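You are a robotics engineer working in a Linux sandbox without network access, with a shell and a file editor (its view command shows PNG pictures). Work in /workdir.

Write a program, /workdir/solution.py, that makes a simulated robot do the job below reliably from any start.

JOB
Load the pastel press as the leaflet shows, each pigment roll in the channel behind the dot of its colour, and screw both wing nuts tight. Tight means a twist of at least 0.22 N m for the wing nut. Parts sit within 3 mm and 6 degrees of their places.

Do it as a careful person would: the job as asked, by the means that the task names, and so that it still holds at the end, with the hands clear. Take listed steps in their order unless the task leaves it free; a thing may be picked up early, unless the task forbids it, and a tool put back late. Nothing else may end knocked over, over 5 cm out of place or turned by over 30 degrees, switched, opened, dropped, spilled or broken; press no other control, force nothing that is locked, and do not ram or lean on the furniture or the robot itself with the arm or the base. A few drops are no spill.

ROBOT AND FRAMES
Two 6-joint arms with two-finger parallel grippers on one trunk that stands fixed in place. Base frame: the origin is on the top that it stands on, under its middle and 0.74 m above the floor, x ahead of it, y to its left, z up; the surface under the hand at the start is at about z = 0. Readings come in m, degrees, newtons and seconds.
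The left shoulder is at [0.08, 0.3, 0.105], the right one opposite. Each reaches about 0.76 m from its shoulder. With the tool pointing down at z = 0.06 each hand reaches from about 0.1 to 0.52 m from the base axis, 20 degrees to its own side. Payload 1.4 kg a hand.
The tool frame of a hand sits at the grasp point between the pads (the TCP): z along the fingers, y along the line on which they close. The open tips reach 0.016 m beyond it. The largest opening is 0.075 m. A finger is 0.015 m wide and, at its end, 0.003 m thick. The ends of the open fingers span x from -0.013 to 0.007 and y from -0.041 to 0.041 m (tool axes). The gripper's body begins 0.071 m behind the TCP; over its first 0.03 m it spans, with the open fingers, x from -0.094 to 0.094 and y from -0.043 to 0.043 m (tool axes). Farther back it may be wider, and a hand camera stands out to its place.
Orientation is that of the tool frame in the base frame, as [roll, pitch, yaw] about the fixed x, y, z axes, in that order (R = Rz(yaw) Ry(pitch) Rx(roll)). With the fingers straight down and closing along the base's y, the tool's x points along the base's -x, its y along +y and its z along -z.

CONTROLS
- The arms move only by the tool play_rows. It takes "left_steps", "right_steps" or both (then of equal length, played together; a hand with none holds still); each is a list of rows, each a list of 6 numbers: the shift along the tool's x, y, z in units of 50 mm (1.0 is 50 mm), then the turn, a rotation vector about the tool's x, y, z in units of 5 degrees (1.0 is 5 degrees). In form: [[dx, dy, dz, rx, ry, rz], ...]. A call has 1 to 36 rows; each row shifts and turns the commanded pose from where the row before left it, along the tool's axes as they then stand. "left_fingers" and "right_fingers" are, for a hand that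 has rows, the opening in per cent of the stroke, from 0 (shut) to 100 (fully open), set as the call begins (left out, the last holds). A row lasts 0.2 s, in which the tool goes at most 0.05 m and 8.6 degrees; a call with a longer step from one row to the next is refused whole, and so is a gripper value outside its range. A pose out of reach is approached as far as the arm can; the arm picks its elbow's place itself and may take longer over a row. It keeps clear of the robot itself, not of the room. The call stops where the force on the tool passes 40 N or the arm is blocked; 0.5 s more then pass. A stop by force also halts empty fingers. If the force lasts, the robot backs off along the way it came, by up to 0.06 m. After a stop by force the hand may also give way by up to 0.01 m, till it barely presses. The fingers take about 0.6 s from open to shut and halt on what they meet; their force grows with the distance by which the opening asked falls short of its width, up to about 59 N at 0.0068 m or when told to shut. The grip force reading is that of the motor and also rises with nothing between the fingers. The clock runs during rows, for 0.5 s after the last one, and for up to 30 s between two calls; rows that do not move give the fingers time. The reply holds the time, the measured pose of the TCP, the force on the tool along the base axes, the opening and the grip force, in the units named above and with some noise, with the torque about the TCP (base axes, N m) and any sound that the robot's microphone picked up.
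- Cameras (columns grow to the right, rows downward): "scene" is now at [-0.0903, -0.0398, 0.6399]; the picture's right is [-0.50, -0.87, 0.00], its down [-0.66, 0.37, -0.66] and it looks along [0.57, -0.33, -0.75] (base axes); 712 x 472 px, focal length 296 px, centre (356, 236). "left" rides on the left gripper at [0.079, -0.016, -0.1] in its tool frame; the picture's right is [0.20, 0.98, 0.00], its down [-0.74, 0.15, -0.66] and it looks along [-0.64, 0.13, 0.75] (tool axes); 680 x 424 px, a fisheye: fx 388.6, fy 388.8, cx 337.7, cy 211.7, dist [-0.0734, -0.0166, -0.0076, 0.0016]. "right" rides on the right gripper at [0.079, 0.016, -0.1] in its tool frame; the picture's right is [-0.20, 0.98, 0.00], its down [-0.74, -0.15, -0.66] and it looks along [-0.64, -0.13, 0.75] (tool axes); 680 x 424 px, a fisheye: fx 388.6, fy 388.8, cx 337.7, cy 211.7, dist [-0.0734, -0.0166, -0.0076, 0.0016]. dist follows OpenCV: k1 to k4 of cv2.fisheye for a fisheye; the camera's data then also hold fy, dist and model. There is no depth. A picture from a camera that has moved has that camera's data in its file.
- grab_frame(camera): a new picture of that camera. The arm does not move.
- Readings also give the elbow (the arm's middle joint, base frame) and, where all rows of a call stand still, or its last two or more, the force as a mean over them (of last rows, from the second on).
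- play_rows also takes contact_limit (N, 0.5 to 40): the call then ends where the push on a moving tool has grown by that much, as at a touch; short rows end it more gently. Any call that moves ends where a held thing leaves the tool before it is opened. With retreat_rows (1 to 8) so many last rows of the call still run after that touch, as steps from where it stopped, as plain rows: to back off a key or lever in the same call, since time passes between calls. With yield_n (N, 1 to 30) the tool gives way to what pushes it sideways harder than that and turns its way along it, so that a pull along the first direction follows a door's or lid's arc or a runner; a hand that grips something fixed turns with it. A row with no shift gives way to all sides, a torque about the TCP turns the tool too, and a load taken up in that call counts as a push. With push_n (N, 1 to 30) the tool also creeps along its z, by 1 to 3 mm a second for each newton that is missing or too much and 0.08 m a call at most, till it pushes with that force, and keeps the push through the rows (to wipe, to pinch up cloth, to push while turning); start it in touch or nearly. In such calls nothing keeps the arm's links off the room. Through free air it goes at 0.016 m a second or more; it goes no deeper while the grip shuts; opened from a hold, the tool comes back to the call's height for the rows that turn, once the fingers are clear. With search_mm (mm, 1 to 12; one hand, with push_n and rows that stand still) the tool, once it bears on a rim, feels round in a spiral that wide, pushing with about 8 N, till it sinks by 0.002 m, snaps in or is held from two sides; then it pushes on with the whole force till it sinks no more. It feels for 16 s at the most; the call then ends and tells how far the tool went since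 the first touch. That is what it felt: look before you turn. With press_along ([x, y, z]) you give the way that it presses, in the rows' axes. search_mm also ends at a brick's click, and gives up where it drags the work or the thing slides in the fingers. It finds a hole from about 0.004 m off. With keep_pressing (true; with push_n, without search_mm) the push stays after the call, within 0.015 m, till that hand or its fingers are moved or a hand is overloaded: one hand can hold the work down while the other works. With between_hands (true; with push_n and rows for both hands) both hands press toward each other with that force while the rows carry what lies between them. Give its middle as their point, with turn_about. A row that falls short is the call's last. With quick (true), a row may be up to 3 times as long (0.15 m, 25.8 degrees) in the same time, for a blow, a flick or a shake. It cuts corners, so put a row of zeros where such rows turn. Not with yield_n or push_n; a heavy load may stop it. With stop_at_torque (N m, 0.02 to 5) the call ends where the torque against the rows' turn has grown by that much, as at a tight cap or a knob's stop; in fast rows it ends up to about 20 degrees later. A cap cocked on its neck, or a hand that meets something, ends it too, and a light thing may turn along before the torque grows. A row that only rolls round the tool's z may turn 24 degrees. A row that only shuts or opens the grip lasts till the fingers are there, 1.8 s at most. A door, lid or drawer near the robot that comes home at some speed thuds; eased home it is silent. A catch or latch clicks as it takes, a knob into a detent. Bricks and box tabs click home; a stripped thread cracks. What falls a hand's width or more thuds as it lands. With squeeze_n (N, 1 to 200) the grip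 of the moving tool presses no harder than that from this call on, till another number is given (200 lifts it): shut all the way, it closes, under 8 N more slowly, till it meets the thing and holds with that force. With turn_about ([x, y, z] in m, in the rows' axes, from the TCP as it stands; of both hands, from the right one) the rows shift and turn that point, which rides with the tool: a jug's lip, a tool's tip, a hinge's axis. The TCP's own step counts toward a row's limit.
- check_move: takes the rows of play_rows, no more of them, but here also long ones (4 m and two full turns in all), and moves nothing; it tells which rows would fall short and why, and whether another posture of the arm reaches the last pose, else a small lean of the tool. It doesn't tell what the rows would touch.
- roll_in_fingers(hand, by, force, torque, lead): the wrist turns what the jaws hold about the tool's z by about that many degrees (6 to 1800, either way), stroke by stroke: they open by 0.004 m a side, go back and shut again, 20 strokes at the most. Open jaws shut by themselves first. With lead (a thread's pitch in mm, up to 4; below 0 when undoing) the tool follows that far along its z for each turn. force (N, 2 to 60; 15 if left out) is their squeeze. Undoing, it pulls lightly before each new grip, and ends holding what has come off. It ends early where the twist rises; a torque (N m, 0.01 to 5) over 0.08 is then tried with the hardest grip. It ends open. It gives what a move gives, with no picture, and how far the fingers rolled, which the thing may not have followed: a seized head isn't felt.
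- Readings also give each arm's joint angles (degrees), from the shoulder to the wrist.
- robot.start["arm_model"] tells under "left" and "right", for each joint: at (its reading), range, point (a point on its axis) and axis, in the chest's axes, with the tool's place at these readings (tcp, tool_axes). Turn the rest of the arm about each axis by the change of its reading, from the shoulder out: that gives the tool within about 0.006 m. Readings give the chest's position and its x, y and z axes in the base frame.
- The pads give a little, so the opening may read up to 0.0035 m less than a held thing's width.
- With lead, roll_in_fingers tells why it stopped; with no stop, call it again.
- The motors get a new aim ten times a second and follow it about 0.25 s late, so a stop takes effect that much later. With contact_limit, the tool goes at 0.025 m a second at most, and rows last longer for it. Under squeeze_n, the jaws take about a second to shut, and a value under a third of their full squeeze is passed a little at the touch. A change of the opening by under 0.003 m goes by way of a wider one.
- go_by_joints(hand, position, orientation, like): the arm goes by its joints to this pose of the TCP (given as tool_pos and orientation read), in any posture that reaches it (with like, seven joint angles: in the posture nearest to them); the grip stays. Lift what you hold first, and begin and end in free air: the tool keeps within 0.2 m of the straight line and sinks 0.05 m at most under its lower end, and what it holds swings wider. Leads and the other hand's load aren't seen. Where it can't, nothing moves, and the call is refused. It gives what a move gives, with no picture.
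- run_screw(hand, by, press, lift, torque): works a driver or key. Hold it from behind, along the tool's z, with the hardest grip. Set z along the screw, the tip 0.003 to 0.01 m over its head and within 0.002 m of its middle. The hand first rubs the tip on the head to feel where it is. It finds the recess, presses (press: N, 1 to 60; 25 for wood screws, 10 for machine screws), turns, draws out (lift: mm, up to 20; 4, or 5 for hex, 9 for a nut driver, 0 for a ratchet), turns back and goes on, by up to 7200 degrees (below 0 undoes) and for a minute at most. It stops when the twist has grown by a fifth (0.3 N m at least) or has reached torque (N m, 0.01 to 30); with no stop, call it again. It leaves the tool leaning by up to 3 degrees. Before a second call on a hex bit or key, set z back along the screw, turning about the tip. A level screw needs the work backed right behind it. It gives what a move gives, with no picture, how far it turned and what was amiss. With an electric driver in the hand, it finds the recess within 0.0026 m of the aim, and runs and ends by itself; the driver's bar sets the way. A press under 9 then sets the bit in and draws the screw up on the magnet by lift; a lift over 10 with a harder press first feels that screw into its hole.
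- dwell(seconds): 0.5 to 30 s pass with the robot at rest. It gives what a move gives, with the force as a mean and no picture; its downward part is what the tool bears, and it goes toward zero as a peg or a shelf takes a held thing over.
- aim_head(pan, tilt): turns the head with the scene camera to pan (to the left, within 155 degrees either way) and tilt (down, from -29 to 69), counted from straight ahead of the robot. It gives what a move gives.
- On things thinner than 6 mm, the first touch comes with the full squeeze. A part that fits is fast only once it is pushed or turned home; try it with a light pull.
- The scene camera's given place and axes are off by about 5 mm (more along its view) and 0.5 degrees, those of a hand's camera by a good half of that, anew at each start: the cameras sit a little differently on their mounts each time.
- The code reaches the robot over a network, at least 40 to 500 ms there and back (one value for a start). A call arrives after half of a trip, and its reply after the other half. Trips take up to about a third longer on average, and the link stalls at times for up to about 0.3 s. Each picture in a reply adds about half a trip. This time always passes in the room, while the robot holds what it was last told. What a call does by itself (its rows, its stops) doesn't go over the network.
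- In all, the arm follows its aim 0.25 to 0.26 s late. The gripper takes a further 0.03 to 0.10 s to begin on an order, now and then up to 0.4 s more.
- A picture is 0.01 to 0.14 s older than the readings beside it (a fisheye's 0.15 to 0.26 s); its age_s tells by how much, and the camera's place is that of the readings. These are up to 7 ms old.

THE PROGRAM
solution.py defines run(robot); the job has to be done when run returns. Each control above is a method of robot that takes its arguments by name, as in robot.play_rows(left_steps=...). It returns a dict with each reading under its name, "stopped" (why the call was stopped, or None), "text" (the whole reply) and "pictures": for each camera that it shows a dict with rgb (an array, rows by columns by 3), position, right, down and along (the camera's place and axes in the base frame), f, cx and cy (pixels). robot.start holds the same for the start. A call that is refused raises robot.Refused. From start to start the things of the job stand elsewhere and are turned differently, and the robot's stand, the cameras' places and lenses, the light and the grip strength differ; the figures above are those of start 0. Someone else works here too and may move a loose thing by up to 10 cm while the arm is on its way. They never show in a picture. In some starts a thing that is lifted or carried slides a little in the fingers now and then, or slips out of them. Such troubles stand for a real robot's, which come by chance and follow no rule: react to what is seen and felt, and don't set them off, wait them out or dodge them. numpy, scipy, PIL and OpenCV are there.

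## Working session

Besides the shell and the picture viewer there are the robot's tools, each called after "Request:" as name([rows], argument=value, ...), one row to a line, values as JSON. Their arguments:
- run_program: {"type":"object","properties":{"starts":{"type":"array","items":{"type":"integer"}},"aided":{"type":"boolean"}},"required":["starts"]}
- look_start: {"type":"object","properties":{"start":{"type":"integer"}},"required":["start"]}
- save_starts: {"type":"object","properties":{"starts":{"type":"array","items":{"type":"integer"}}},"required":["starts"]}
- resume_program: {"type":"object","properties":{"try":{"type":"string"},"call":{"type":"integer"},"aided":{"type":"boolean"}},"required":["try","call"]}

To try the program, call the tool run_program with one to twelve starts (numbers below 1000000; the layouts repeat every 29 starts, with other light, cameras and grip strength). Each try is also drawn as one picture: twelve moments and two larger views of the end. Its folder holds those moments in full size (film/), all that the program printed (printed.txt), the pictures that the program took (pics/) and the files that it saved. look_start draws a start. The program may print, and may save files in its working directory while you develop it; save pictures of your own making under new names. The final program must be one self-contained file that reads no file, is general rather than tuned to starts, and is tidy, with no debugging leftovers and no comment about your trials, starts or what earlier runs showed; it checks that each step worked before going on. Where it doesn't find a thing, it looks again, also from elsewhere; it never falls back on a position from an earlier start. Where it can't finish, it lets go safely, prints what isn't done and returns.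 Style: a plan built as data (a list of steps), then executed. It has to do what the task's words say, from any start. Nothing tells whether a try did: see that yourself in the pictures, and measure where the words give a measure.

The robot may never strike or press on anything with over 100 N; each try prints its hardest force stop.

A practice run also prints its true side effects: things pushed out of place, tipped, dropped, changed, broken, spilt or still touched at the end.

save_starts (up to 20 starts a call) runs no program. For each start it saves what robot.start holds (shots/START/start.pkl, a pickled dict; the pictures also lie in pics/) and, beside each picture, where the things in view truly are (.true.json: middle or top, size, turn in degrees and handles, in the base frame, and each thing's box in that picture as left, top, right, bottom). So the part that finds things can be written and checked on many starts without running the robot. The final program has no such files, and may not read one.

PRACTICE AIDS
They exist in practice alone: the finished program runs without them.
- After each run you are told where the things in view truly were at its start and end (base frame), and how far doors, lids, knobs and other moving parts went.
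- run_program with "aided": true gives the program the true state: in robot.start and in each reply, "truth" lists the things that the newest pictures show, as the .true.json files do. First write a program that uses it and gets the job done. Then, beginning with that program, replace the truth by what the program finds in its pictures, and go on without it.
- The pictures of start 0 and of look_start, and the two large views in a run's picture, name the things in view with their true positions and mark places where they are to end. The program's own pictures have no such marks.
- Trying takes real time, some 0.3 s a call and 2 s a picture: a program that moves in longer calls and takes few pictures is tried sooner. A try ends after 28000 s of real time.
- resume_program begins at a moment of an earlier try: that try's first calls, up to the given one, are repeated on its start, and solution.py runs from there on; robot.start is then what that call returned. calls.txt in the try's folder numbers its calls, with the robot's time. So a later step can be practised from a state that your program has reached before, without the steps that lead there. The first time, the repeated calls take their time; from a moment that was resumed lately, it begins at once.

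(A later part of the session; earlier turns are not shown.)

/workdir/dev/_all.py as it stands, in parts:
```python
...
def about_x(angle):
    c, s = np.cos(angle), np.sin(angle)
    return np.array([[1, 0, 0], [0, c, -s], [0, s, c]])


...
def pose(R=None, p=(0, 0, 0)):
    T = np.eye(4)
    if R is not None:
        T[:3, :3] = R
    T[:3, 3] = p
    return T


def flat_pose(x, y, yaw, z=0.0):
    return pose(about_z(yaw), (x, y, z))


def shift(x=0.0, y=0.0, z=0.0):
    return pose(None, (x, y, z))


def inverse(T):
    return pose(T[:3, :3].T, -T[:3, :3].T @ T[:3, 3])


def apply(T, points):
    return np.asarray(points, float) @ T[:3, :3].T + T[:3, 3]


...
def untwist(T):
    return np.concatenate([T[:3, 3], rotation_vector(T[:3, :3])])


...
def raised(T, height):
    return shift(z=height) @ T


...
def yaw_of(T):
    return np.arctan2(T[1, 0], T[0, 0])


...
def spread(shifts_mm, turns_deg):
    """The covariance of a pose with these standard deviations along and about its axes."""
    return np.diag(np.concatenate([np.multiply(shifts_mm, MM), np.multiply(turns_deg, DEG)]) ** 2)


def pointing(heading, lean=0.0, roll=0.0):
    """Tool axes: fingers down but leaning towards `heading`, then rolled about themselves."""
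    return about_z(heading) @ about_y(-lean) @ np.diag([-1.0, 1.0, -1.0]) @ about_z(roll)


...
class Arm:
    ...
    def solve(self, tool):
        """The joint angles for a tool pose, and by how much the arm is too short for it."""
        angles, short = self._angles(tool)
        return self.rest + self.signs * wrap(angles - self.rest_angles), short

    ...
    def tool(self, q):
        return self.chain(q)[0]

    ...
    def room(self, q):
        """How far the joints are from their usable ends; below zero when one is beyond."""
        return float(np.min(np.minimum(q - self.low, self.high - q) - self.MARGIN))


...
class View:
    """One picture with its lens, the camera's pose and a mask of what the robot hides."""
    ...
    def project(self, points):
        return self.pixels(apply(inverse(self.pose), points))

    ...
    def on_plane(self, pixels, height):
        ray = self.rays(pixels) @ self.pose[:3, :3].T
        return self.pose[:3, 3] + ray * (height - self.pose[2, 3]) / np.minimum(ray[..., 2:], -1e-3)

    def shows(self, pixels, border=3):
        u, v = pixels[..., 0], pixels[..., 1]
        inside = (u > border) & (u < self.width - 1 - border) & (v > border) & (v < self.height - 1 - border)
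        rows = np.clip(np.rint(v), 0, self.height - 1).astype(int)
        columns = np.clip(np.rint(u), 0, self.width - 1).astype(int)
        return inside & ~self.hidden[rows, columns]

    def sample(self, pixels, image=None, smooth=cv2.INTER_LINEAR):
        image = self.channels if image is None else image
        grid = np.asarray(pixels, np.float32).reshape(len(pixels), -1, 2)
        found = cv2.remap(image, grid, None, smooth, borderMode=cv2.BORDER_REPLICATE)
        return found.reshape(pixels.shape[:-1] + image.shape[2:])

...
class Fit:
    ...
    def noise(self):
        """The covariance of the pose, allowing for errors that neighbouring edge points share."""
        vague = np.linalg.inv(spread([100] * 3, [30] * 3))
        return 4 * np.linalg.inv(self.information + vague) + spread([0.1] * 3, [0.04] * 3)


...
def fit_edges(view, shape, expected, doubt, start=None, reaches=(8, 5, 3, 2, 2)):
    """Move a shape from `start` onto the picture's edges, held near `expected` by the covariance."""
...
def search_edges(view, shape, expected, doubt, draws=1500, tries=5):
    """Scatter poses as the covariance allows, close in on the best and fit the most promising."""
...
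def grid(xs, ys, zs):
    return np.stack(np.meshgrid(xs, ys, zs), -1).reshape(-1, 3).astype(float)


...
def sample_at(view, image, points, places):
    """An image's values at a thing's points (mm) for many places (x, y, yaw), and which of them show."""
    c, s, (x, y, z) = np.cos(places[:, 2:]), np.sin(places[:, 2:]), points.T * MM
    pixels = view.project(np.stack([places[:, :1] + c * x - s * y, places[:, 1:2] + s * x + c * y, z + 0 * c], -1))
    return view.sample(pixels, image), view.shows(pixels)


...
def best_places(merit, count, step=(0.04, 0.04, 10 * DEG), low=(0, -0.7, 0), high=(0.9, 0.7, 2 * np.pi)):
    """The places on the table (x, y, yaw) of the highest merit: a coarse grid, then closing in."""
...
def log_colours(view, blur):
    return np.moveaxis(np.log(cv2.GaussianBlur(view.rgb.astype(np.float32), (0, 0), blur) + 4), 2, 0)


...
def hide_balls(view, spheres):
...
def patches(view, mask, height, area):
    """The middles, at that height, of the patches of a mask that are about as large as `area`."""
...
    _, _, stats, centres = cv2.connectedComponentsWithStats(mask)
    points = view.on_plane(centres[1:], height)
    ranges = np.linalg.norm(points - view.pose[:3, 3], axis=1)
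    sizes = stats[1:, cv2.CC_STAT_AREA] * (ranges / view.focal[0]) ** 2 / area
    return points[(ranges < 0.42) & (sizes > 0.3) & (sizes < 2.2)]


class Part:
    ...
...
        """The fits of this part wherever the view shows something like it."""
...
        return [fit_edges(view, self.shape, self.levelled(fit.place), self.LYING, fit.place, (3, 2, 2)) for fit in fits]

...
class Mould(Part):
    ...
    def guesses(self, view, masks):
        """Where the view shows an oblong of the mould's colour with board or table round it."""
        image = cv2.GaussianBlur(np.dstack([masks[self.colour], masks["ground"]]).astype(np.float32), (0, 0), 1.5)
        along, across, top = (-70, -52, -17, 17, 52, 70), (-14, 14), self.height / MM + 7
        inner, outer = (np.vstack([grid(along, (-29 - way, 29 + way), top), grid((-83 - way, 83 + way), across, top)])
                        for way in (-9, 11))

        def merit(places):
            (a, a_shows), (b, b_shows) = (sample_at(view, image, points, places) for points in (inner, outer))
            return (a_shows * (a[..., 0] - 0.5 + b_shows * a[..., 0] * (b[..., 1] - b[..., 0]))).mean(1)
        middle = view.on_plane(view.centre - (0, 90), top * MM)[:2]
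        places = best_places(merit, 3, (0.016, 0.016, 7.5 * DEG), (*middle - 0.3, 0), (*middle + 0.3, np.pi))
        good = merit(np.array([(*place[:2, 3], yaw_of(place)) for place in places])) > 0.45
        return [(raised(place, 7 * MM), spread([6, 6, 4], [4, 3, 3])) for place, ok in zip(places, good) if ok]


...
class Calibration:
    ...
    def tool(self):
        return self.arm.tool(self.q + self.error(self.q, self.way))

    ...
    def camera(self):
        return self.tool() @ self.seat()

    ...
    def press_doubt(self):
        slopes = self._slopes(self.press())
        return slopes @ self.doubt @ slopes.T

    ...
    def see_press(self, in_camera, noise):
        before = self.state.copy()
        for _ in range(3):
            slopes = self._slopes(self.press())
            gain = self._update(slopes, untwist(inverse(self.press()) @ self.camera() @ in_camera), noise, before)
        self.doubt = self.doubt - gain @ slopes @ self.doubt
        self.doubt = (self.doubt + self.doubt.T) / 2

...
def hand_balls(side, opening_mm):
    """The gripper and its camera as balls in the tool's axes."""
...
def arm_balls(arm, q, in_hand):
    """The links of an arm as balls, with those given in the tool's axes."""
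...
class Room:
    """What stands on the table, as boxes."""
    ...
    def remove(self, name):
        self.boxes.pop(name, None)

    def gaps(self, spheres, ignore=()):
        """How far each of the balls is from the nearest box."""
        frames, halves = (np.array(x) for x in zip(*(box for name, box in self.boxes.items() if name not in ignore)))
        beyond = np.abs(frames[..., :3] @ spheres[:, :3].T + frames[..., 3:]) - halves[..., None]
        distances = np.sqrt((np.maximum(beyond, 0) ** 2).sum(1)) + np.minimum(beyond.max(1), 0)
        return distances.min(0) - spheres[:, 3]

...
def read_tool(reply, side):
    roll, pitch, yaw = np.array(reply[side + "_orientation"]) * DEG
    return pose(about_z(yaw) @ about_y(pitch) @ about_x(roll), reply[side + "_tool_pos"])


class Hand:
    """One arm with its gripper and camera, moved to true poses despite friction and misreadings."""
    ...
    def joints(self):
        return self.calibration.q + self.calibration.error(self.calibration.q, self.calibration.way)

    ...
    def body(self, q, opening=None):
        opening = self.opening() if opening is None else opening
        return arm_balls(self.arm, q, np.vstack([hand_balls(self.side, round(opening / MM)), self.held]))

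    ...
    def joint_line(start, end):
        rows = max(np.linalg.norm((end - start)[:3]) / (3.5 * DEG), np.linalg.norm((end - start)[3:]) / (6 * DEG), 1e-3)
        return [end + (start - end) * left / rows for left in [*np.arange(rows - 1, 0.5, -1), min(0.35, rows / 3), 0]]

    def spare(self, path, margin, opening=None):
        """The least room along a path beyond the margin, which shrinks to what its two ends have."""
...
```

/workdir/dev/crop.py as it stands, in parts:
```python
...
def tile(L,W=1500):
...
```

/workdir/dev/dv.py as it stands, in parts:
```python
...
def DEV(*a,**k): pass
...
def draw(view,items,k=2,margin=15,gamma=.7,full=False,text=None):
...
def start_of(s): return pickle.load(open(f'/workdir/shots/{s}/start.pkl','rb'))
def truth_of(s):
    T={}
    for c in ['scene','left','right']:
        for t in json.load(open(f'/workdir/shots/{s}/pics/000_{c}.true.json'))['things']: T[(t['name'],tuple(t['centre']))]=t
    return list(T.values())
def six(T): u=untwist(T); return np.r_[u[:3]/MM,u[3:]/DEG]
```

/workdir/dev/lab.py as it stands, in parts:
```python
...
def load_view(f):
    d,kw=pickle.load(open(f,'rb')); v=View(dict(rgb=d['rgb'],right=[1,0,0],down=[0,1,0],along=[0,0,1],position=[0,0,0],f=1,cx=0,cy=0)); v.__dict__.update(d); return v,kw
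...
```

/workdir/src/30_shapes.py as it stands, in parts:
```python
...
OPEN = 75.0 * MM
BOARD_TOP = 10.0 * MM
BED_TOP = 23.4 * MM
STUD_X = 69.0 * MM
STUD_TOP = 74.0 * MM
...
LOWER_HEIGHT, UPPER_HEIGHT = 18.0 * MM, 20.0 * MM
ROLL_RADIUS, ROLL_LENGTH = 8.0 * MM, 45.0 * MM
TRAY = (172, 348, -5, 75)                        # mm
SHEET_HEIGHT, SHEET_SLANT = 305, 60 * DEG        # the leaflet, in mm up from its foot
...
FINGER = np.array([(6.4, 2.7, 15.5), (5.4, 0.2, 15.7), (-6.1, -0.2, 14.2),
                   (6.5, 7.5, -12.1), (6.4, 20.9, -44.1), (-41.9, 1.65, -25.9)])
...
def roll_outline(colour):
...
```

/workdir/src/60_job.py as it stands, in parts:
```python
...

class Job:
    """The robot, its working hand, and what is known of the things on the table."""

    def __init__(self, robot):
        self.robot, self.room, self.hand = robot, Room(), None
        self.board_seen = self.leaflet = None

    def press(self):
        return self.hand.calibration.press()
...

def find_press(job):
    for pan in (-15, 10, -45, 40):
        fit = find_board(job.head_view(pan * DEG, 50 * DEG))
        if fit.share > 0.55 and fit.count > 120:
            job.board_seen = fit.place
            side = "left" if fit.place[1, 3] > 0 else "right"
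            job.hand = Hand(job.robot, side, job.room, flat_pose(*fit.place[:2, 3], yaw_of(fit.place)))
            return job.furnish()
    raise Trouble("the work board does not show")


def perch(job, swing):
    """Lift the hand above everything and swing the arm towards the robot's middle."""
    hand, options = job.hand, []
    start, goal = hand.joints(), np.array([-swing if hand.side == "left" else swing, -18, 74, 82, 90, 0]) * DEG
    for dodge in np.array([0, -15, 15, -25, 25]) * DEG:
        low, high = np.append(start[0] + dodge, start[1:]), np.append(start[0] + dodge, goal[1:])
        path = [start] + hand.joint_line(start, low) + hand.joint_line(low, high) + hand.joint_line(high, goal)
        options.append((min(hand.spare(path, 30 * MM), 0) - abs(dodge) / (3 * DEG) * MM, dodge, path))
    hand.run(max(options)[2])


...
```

```bash
cd /workdir; cat > src/37_parts.py <<'EOF'
# --------------------------------------------------------------------------------------- parts

def colour_masks(view, press):
    """Which pixels have the colour of which part, with the grey board taken as neutral."""
    red, green, blue = log_colours(view, 1.0)
    ratios = np.dstack([red - green, green - blue, blue])
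    board = view.project(apply(press, grid(np.arange(-360, 361, 20), np.arange(-140, 141, 20), 10) * MM))
    board = board[view.shows(board)]
    grey = np.median(view.sample(board, ratios), 0) if len(board) > 30 else np.array([0, 0, 5.1])
    red, yellow, light = np.moveaxis(ratios - np.clip(grey, (-0.15, -0.15, 4.7), (0.15, 0.15, 5.3)), 2, 0)
    white = (light > 0.2) & (yellow < 0.15) & (light > np.percentile(light[~view.hidden], 99.7) - 0.16)
    return {"red": red > 0.55, "blue": (yellow < -0.3) & (red < -0.2), "yellow": (yellow > 0.7) & (light + yellow > -0.1),
            "brass": (yellow > 0.36) & (red < 0.6 * yellow), "white": white, "ground": (light > -0.25) & ~white,
            "steel": (np.abs(red - 0.03) < 0.09) & (np.abs(yellow - 0.04) < 0.11) & (light < -0.18) & (light > -1.1)}


def patches(view, mask, height, area):
    """The middles, at that height, of the patches of a mask that are about as large as `area`."""
    mask = cv2.morphologyEx((mask & ~view.hidden).astype(np.uint8), cv2.MORPH_CLOSE, np.ones((5, 5), np.uint8))
    _, _, stats, centres = cv2.connectedComponentsWithStats(mask)
    points = view.on_plane(centres[1:], height)
    ranges = np.linalg.norm(points - view.pose[:3, 3], axis=1)
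    sizes = stats[1:, cv2.CC_STAT_AREA] * (ranges / view.focal[0]) ** 2 / area
    return points[(ranges < 0.42) & (sizes > 0.3) & (sizes < 2.2)]


def levelled(place):
    return flat_pose(*place[:2, 3], yaw_of(place), place[2, 3])


def tips_down(lean, clearance):
    """A leaning tool astride the origin, with its fingertips `clearance` above it."""
    R = pointing(0, lean)
    return pose(R, (-(R @ (0, 0, 11 * MM))[0], 0, clearance - (FINGER[:3] * MM @ R[2]).min()))


class Part:
    """A loose part of the press: its look, its box in mm, and its place in the press's axes."""

    def __init__(self, name, shape, colour, low, high, mass):
        self.name, self.shape, self.colour, self.mass = name, shape, colour, mass
        self.low, self.high = np.array(low, float), np.array(high, float)
        self.middle = (self.low + self.high) / 2 * MM
        self.spot, self.fitted = None, False

    def search(self, view, masks):
        """The fits of this part wherever the view shows something like it."""
        fits = [search_edges(view, self.shape, place, doubt, 600, 3) for place, doubt in self.guesses(view, masks)]
        return [fit_edges(view, self.shape, levelled(fit.place), self.LYING, fit.place, (3, 2, 2)) for fit in fits]

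    def shows_in(self, fit):
        return fit.share > self.LEAST_SHARE and fit.count > self.LEAST_COUNT

    def balls(self):
        radius = (self.high - self.low).min() / 2
        corners = zip(self.low + radius, self.high - radius)
        centres = grid(*(np.linspace(a, b, 1 + int(np.ceil((b - a) / (2 * radius)))) for a, b in corners))
        return np.column_stack([centres, np.full(len(centres), radius)]) * MM


class Mould(Part):
    LYING, HELD = spread([8, 8, 4], [3, 2.5, 5]), spread([2.5, 1, 2.5], [2, 3, 1])
    LEAST_SHARE, LEAST_COUNT = 0.5, 50
    WIDTH, OPENING, SQUEEZE = 57.8 * MM, OPEN, 200

    def __init__(self, name, shape, colour, height, seat, mass):
        super().__init__(name, shape, colour, (-83, -29, 0), (83, 29, height / MM), mass)
        self.height, self.seat = height, seat

    def search(self, view, masks):
        def coloured(fit):
            pixels = view.project(apply(fit.place, grid((-58, -52, 52, 58), (-18, 0, 18), self.height / MM) * MM))
            return view.sample(pixels, masks[self.colour].astype(np.float32))[view.shows(pixels)].sum() >= 4
        return [fit for fit in super().search(view, masks) if coloured(fit)]

    def guesses(self, view, masks):
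        """Where the view shows an oblong of the mould's colour with board or table round it."""
        image = cv2.GaussianBlur(np.dstack([masks[self.colour], masks["ground"]]).astype(np.float32), (0, 0), 1.5)
        along, across, top = (-70, -52, -17, 17, 52, 70), (-14, 14), self.height / MM + 7
        inner, outer = (np.vstack([grid(along, (-29 - way, 29 + way), top), grid((-83 - way, 83 + way), across, top)])
                        for way in (-9, 11))

        def merit(places):
            (a, a_shows), (b, b_shows) = (sample_at(view, image, points, places) for points in (inner, outer))
            return (a_shows * (a[..., 0] - 0.5 + b_shows * a[..., 0] * (b[..., 1] - b[..., 0]))).mean(1)
        middle = view.on_plane(view.centre - (0, 90), top * MM)[:2]
        places = best_places(merit, 3, (0.016, 0.016, 7.5 * DEG), (*middle - 0.3, 0), (*middle + 0.3, np.pi))
        good = merit(np.array([(*place[:2, 3], yaw_of(place)) for place in places])) > 0.4
        return [(raised(place, 7 * MM), spread([6, 6, 4], [4, 3, 3])) for place, ok in zip(places, good) if ok]


class Roll(Part):
    LYING, HELD = spread([5, 5, 6], [6, 0.01, 10]), spread([2.5, 0.3, 2.5], [2, 0.01, 2])
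    LEAST_SHARE, LEAST_COUNT = 0.55, 15
    WIDTH, OPENING, SQUEEZE = 44.4 * MM, 58 * MM, 10

    def __init__(self, colour):
        super().__init__(colour + " roll", roll_outline(colour), colour, (-8, -22.5, -8), (8, 22.5, 8), 0.015)

    def guesses(self, view, masks):
        points = patches(view, masks[self.colour], 24 * MM, 2 * ROLL_RADIUS * ROLL_LENGTH)
        return [(flat_pose(*point[:2], yaw, point[2]), spread([4, 4, 7], [4, 0.01, 15]))
                for point in points for yaw in np.arange(4) * np.pi / 4]


class Nut(Part):
    LYING, HELD = spread([5, 5, 4], [1, 1, 10]), spread([1.5, 0.3, 1.5], [1, 2, 2])
    LEAST_SHARE, LEAST_COUNT = 0.65, 20
    WIDTH, OPENING, SQUEEZE = 16.5 * MM, 40 * MM, 200

    def __init__(self, name):
        super().__init__(name, nut_outline, "brass", (-20.5, -9, 0), (20.5, 9, 25), 0.02)

    def guesses(self, view, masks):
        points = patches(view, masks[self.colour], 20 * MM, 500 * MM ** 2)
        return [(flat_pose(*point[:2], yaw, BOARD_TOP), spread([4, 4, 3], [1, 1, 15]))
                for point in points for yaw in np.arange(4) * np.pi / 4]


EOF
python - <<'EOF'
p='/workdir/src/60_job.py'; s=open(p).read()
old=s[s.index('class Job:'):s.index('def find_press')]
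new='''def beyond_board(point):
    """How far a point in the press's axes lies outside the board's edge; below zero inside it."""
    return float(np.max(np.abs(point[:2]) - BOARD_HALF))


class Job:
    """The robot, its working hand, and what is known of the things on the table."""

    def __init__(self, robot):
        self.robot, self.room, self.hand = robot, Room(), None
        self.board_seen = self.leaflet = self.holding = self.held = None
        self.lower = Mould("lower mould", lower_outline, "white", LOWER_HEIGHT, LOWER_SEAT, 0.12)
        self.upper = Mould("upper mould", upper_outline, "steel", UPPER_HEIGHT, LOWER_SEAT + LOWER_HEIGHT, 0.22)
        self.rolls = [Roll(colour) for colour in ("red", "yellow", "blue")]
        self.nuts = [Nut("first wing nut"), Nut("second wing nut")]
        self.parts = [self.lower, self.upper, *self.rolls, *self.nuts]
        self.channels = {}

    def press(self):
        return self.hand.calibration.press()

    def place(self, part):
        return self.hand.tool() @ self.held if part is self.holding else self.press() @ part.spot

    def note(self, part, place):
        if part is self.holding:
            self.held = inverse(self.hand.tool()) @ place
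        else:
            part.spot = None if place is None else inverse(self.press()) @ place
        self.furnish()

    def furnish(self):
        """Enter the board, the press, the tray, the leaflet and the parts in the room."""
        press = self.press()
        boxes = {"board": ((-380, -150, 0), (380, 150, 10)), "cleats": ((-111, -67.5, 0), (111, 55.5, 18)),
                 "bed": ((-95, -52, 0), (95, 40, BED_TOP / MM)), "tray": ((TRAY[0], TRAY[2], 0), (TRAY[1], TRAY[3], 18))}
        for name, corners in boxes.items():
            self.room.put(name, press, *corners)
        for end in (-1, 1):
            self.room.put(("stud", end), press @ shift(end * STUD_X), (-4, -4, 0), (4, 4, STUD_TOP / MM))
        if self.leaflet is not None:
            self.room.put("sheet", press @ self.leaflet @ pose(about_x(SHEET_SLANT)), (-210, 0, -6), (210, SHEET_HEIGHT, 0))
            self.room.put("stand", press @ self.leaflet, (-210, 0, 0), (210, 193, 4))
        for part in self.parts:
            self.room.remove(part.name)
            if part.spot is not None and part is not self.holding:
                self.room.put(part.name, self.place(part), part.low, part.high)

    def head_view(self, pan, tilt):
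        reply = self.robot.aim_head(pan=float(pan / DEG), tilt=float(tilt / DEG))
        view = View(self.robot.grab_frame(camera="scene")["pictures"]["scene"])
        for side in ("left", "right"):
            arm = Arm(self.robot.start, side)
            hide_balls(view, arm_balls(arm, arm.solve(read_tool(reply, side))[0], hand_balls(side, 75)))
        return view

    def screen(self, view, target=None):
        """Tell a view which parts may hide the target."""
        view.blocks = [(self.place(part), (part.low - 1.2) * MM, (part.high + 1.2) * MM)
                       for part in self.parts if part.spot is not None and part is not target]

    def fix(self, view):
        """Improve the calibration with what the view shows of the press; tells whether it showed."""
        calibration = self.hand.calibration
        doubt = calibration.press_doubt()
        draws, tries = (9000, 8) if np.trace(doubt[:3, :3]) > (10 * MM) ** 2 else (300, 2)
        self.screen(view)
        fit = search_edges(view, press_outline, self.press(), 2 * doubt, draws, tries)
        DEV(self, None, "  fix", fit=fit, by=untwist(inverse(self.press()) @ fit.place))
        if fit.share < 0.6 or fit.count < 40:
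            return False
        calibration.see_press(inverse(view.pose) @ fit.place, fit.noise())
        view.pose = calibration.camera()
        self.furnish()
        return True

    def look(self):
        view = self.hand.look()
        self.fix(view)
        return view

    def track(self, part, view, doubt, draws=600):
        """Find a part in a view near where it is expected; tells whether it showed."""
        self.screen(view, part)
        fit = search_edges(view, part.shape, self.place(part), doubt, draws, 3)
        DEV(self, view, "track " + part.name, [(part.shape, fit.place)], fit=fit, by=untwist(inverse(self.place(part)) @ fit.place), part=part)
        if part.shows_in(fit):
            self.note(part, fit.place)
        return part.shows_in(fit)

    def discover(self, part, view, masks):
        """Search all of a view for a part, on the board or beside it."""
        self.screen(view, part)
        others = [self.place(other)[:3, 3] for other in self.parts if other.spot is not None and other is not part]
        fits = [fit for fit in part.search(view, masks) if part.shows_in(fit)
                and beyond_board(apply(inverse(self.press()), fit.place[:3, 3])) < 0.12
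                and all(np.linalg.norm(fit.place[:3, 3] - other) > 13 * MM for other in others)]
        if fits:
            fit = max(fits, key=lambda fit: (fit.share - 0.45) * np.sqrt(fit.count))
            DEV(self, view, "found " + part.name, [(part.shape, fit.place)], fit=fit, part=part)
            self.note(part, fit.place)


'''
s=s.replace(old,new)
s=s.replace('''    for dodge in np.array([0, -15, 15, -25, 25]) * DEG:
        low, high = np.append(start[0] + dodge, start[1:]), np.append(start[0] + dodge, goal[1:])
        path = [start] + hand.joint_line(start, low) + hand.joint_line(low, high) + hand.joint_line(high, goal)
        options.append((min(hand.spare(path, 30 * MM), 0) - abs(dodge) / (3 * DEG) * MM, dodge, path))
''','''    for dodge in np.array([0, -5, 5, -10, 10, -20, 20]) * DEG:
        high = np.append(start[0] + dodge, goal[1:])
        path = [start] + hand.joint_line(start, high) + hand.joint_line(high, goal)
        options.append((min(hand.spare(path, 15 * MM), 0) - abs(dodge) / (3 * DEG) * MM, dodge, path))
''')
open(p,'w').write(s)
p='/workdir/src/30_shapes.py'; s=open(p).read()
s=s.replace('BOARD_TOP = 10.0 * MM\n','BOARD_TOP, BOARD_HALF = 10.0 * MM, np.array([380, 150]) * MM\n').replace('BED_TOP = 23.4 * MM\n','BED_TOP, LOWER_SEAT = 23.4 * MM, 24.0 * MM\n')
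open(p,'w').write(s)
EOF
cd dev; cat > a.py <<'EOF'
from lab import *
v,kw=load_view('/workdir/runs/021_start138/views/0004.pkl')
st=start_of(22)
class R: start=st
job=Job(R); press=kw['press']; job.hand=Hand(R,'right',job.room,press); 
job.leaflet=inverse(press)@kw['items'][0]; job.furnish()
hand=job.hand; wall=Room(); wall.boxes={}; wall.put('w',flat_pose(-.28,-.24,-46.8*DEG),(-2000,-500,0),(2000,0,2000))
start= hand.joints()
print([int(x/MM) for x in wall.gaps(hand.body(start))[:20]], wall.gap(hand.body(start)))
q=start.copy(); q[0]-=15*DEG;print([int(x/MM) for x in wall.gaps(hand.body(q))[:20]], wall.gap(hand.body(q)))
for goal in ([35, -18, 74, 82, 90, 0],[35,-30,75,85,90,0],[35,-35,85,85,90,0],[35,-40,70,85,90,0]):
  goal=np.array(goal)*DEG; print(goal/DEG,hand.arm.tool(goal)[:3,3])
  for dodge in np.array([0,-5,-10]) * DEG:
    high = np.append(start[0] + dodge, goal[1:])
    path = [start] + hand.joint_line(start, high)
    print(dodge/DEG,[int(job.room.gap(hand.body(p))/MM) for p in path],[int(wall.gap(hand.body(p))/MM) for p in path])
EOF
python a.py; cat /workdir/runs/021_start138/printed.txt | tail -5
```

```text
[158, 158, 158, 159, 159, 160, 160, 146, 141, 157, 141, 126, 110, 94, 79, 75, 68, 61, 89, 82] 0.010789397600569593
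[153, 154, 154, 155, 156, 156, 157, 143, 134, 150, 123, 97, 70, 44, 17, 13, 1, -9, 32, 28] -0.022482779087760175
[ 35. -18.  74.  82.  90.   0.] [ 0.25 -0.16  0.33]
0.0 [14, 17, 16, 6, -3, 7, 20, 28, 34, 37, 40, 42, 42] [10, 21, 32, 39, 40, 43, 46, 51, 56, 58, 58, 58, 59]
-5.0 [14, 17, 19, 12, 5, 14, 30, 35, 37, 38, 40, 41, 42] [10, 20, 30, 33, 32, 33, 35, 39, 41, 39, 38, 39, 39]
-10.0 [14, 17, 20, 18, 13, 24, 32, 35, 37, 38, 40, 41, 42] [10, 19, 28, 27, 25, 24, 25, 27, 24, 21, 20, 21, 21]
[ 35. -30.  75.  85.  90.   0.] [ 0.2  -0.2   0.36]
0.0 [14, 18, 12, 1, -8, 6, 22, 31, 35, 36, 46, 50, 51, 51] [10, 21, 33, 42, 44, 48, 52, 58, 65, 72, 76, 79, 83, 84]
-5.0 [14, 18, 16, 6, 0, 14, 29, 38, 45, 47, 48, 50, 51, 51] [10, 20, 30, 37, 38, 40, 43, 48, 54, 60, 62, 65, 69, 71]
-10.0 [14, 18, 19, 12, 6, 19, 35, 41, 44, 47, 48, 49, 50, 51] [10, 19, 28, 32, 31, 32, 34, 38, 43, 45, 47, 50, 56, 58]
[ 35. -35.  85.  85.  90.   0.] [ 0.19 -0.21  0.32]
0.0 [14, 20, 12, 0, -10, 0, 13, 19, 22, 21, 25, 38, 43] [10, 23, 36, 45, 49, 53, 59, 66, 74, 79, 82, 86, 87]
-5.0 [14, 19, 15, 6, -3, 9, 20, 26, 31, 33, 34, 44, 49] [10, 21, 34, 40, 42, 45, 50, 56, 64, 65, 68, 73, 74]
-10.0 [14, 19, 19, 11, 4, 13, 27, 33, 39, 43, 45, 50, 53, 53] [10, 20, 32, 35, 35, 37, 41, 46, 51, 52, 54, 58, 60, 63]
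[ 35. -40.  70.  85.  90.   0.] [ 0.16 -0.23  0.41]
0.0 [14, 19, 13, 1, -9, 5, 22, 32, 40, 43, 49, 51, 52, 53, 55, 55, 55] [10, 19, 29, 39, 44, 47, 51, 56, 61, 68, 75, 83, 92, 99, 104, 109, 111]
-5.0 [14, 19, 15, 5, -3, 12, 26, 40, 47, 48, 49, 51, 52, 53, 54, 55, 56] [10, 18, 27, 37, 39, 41, 44, 48, 53, 59, 66, 74, 82, 88, 95, 101, 104]
-10.0 [14, 19, 18, 9, 2, 15, 30, 43, 46, 48, 49, 50, 52, 53, 54, 55, 55] [10, 17, 25, 34, 33, 34, 36, 40, 44, 50, 57, 63, 71, 77, 85, 95, 98]
    self._take(self.robot.play_rows(**{self.side + "_steps": rows[first:first + 36]}, **options))
    ~~~~~~~~~~^^^^^^^^^^^^^^^^^^^^^^^^^^^^^^^^^^^^^^^^^^^^^^^^^^^^^^^^^^^^^^^^^^^^^^^^^^^^^^^^^^^
  File "/workdir/dev/_all.py", line 980, in _take
    raise Trouble(f"the arm stopped ({reply['stopped']})")
dv.Trouble: the arm stopped (stopped in row 9 (right hand): the arm was blocked; the commanded pose is now the measured one)
```

```bash
cd /workdir; sed -i 's/np.array(\[0, -5, 5, -10, 10, -20, 20\]) \* DEG/np.array([0, -5, 5, -10, 10]) * DEG/' src/60_job.py; sed -n '/^def find_press/,$p' src/60_job.py | head -40; ls src
```

```text
def find_press(job):
    for pan in (-15, 10, -45, 40):
        fit = find_board(job.head_view(pan * DEG, 50 * DEG))
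        if fit.share > 0.55 and fit.count > 120:
            job.board_seen = fit.place
            side = "left" if fit.place[1, 3] > 0 else "right"
            job.hand = Hand(job.robot, side, job.room, flat_pose(*fit.place[:2, 3], yaw_of(fit.place)))
            return job.furnish()
    raise Trouble("the work board does not show")


def perch(job, swing):
    """Lift the hand above everything and swing the arm towards the robot's middle."""
    hand, options = job.hand, []
    start, goal = hand.joints(), np.array([-swing if hand.side == "left" else swing, -18, 74, 82, 90, 0]) * DEG
    for dodge in np.array([0, -5, 5, -10, 10]) * DEG:
        high = np.append(start[0] + dodge, goal[1:])
        path = [start] + hand.joint_line(start, high) + hand.joint_line(high, goal)
        options.append((min(hand.spare(path, 15 * MM), 0) - abs(dodge) / (3 * DEG) * MM, dodge, path))
    hand.run(max(options)[2])


def see_leaflet(job, pan):
    """Search the head camera's picture for the leaflet; tells whether it showed beyond doubt."""
    view = job.head_view(pan, 52 * DEG)
    fit = find_leaflet(view)
    DEV(job, view, "leaflet", [(leaflet_outline, fit.place)], fit=fit)
    if fit.share < 0.85 or fit.count < 80:
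        return False
    job.leaflet = inverse(job.board_seen) @ fit.place
    job.furnish()
    return True


def locate_leaflet(job):
    see_leaflet(job, -35 * DEG)
    for swing, pan in ((35, -35), (0, -15), (35, -60), (0, 30)):
        perch(job, swing)
        if see_leaflet(job, pan * DEG):
            return
00_head.py
10_arm.py
20_view.py
30_shapes.py
35_scene.py
37_parts.py
40_calibration.py
45_room.py
50_hand.py
60_job.py
```

```bash
cd /workdir/dev; cat > a.py <<'EOF'
from lab import *
L=[]
for n in (4,7):
    v,kw=load_view(f'/workdir/runs/021_start135/views/{n:04d}.pkl'); P=kw['items'][0]; print(six(P))
    t=[t for t in truth_of(19) if t['name']=='leaflet']; print(t)
    fits=[P]
    for D in (spread([20,20,5],[1.5,1,4]),spread([15,15,8],[4,2,3]),spread([12,12,12],[4,2,2])):
        f=search_edges(v,leaflet_outline,levelled(P),D,3000,8); print(six(f.place),f.share,f.count,f.score); fits.append(f.place)
    L.append(draw(v,[(leaflet_outline,fits[0]),(leaflet_outline,fits[-1])],k=3))
cv2.imwrite('/workdir/v/a.png',tile(L,1900))
EOF
python a.py
```

```text
[283.54 -25.68   2.95  -4.22  -0.07 174.98]
[{'name': 'leaflet', 'centre': [0.254, -0.111, 0.14], 'size': [0.42, 0.193, 0.265], 'yaw': 174.0, 'tilt': 4, 'foot_top_z': [0.0, 0.28], 'box': [394, -167, 621, 590]}]
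[283.44 -25.72   2.96  -4.17  -0.06 174.97] 0.7360865153834172 180 128.78927259201845
[267.3   -4.38  26.04  -0.86  -5.72 174.29] 0.9767891478089722 180 169.573917425704
[267.22  -4.38  26.16  -0.85  -5.71 174.29] 0.9769336529160577 180 170.9625901977633
[275.51  -1.58  -3.58  -2.74  -1.57 174.05]
[{'name': 'leaflet', 'centre': [0.254, -0.111, 0.14], 'size': [0.42, 0.193, 0.265], 'yaw': 174.0, 'tilt': 4, 'foot_top_z': [0.0, 0.28], 'box': [394, -167, 621, 590]}]
[275.63  -1.61  -3.25  -2.86  -1.47 174.06] 0.7252635437158733 180 128.617434488411
[267.33  -4.36  25.95  -0.87  -5.73 174.3 ] 0.9763411703208186 180 168.29160621808546
[267.22  -4.37  26.13  -0.85  -5.71 174.29] 0.9766348523355272 180 171.9901662599205
```

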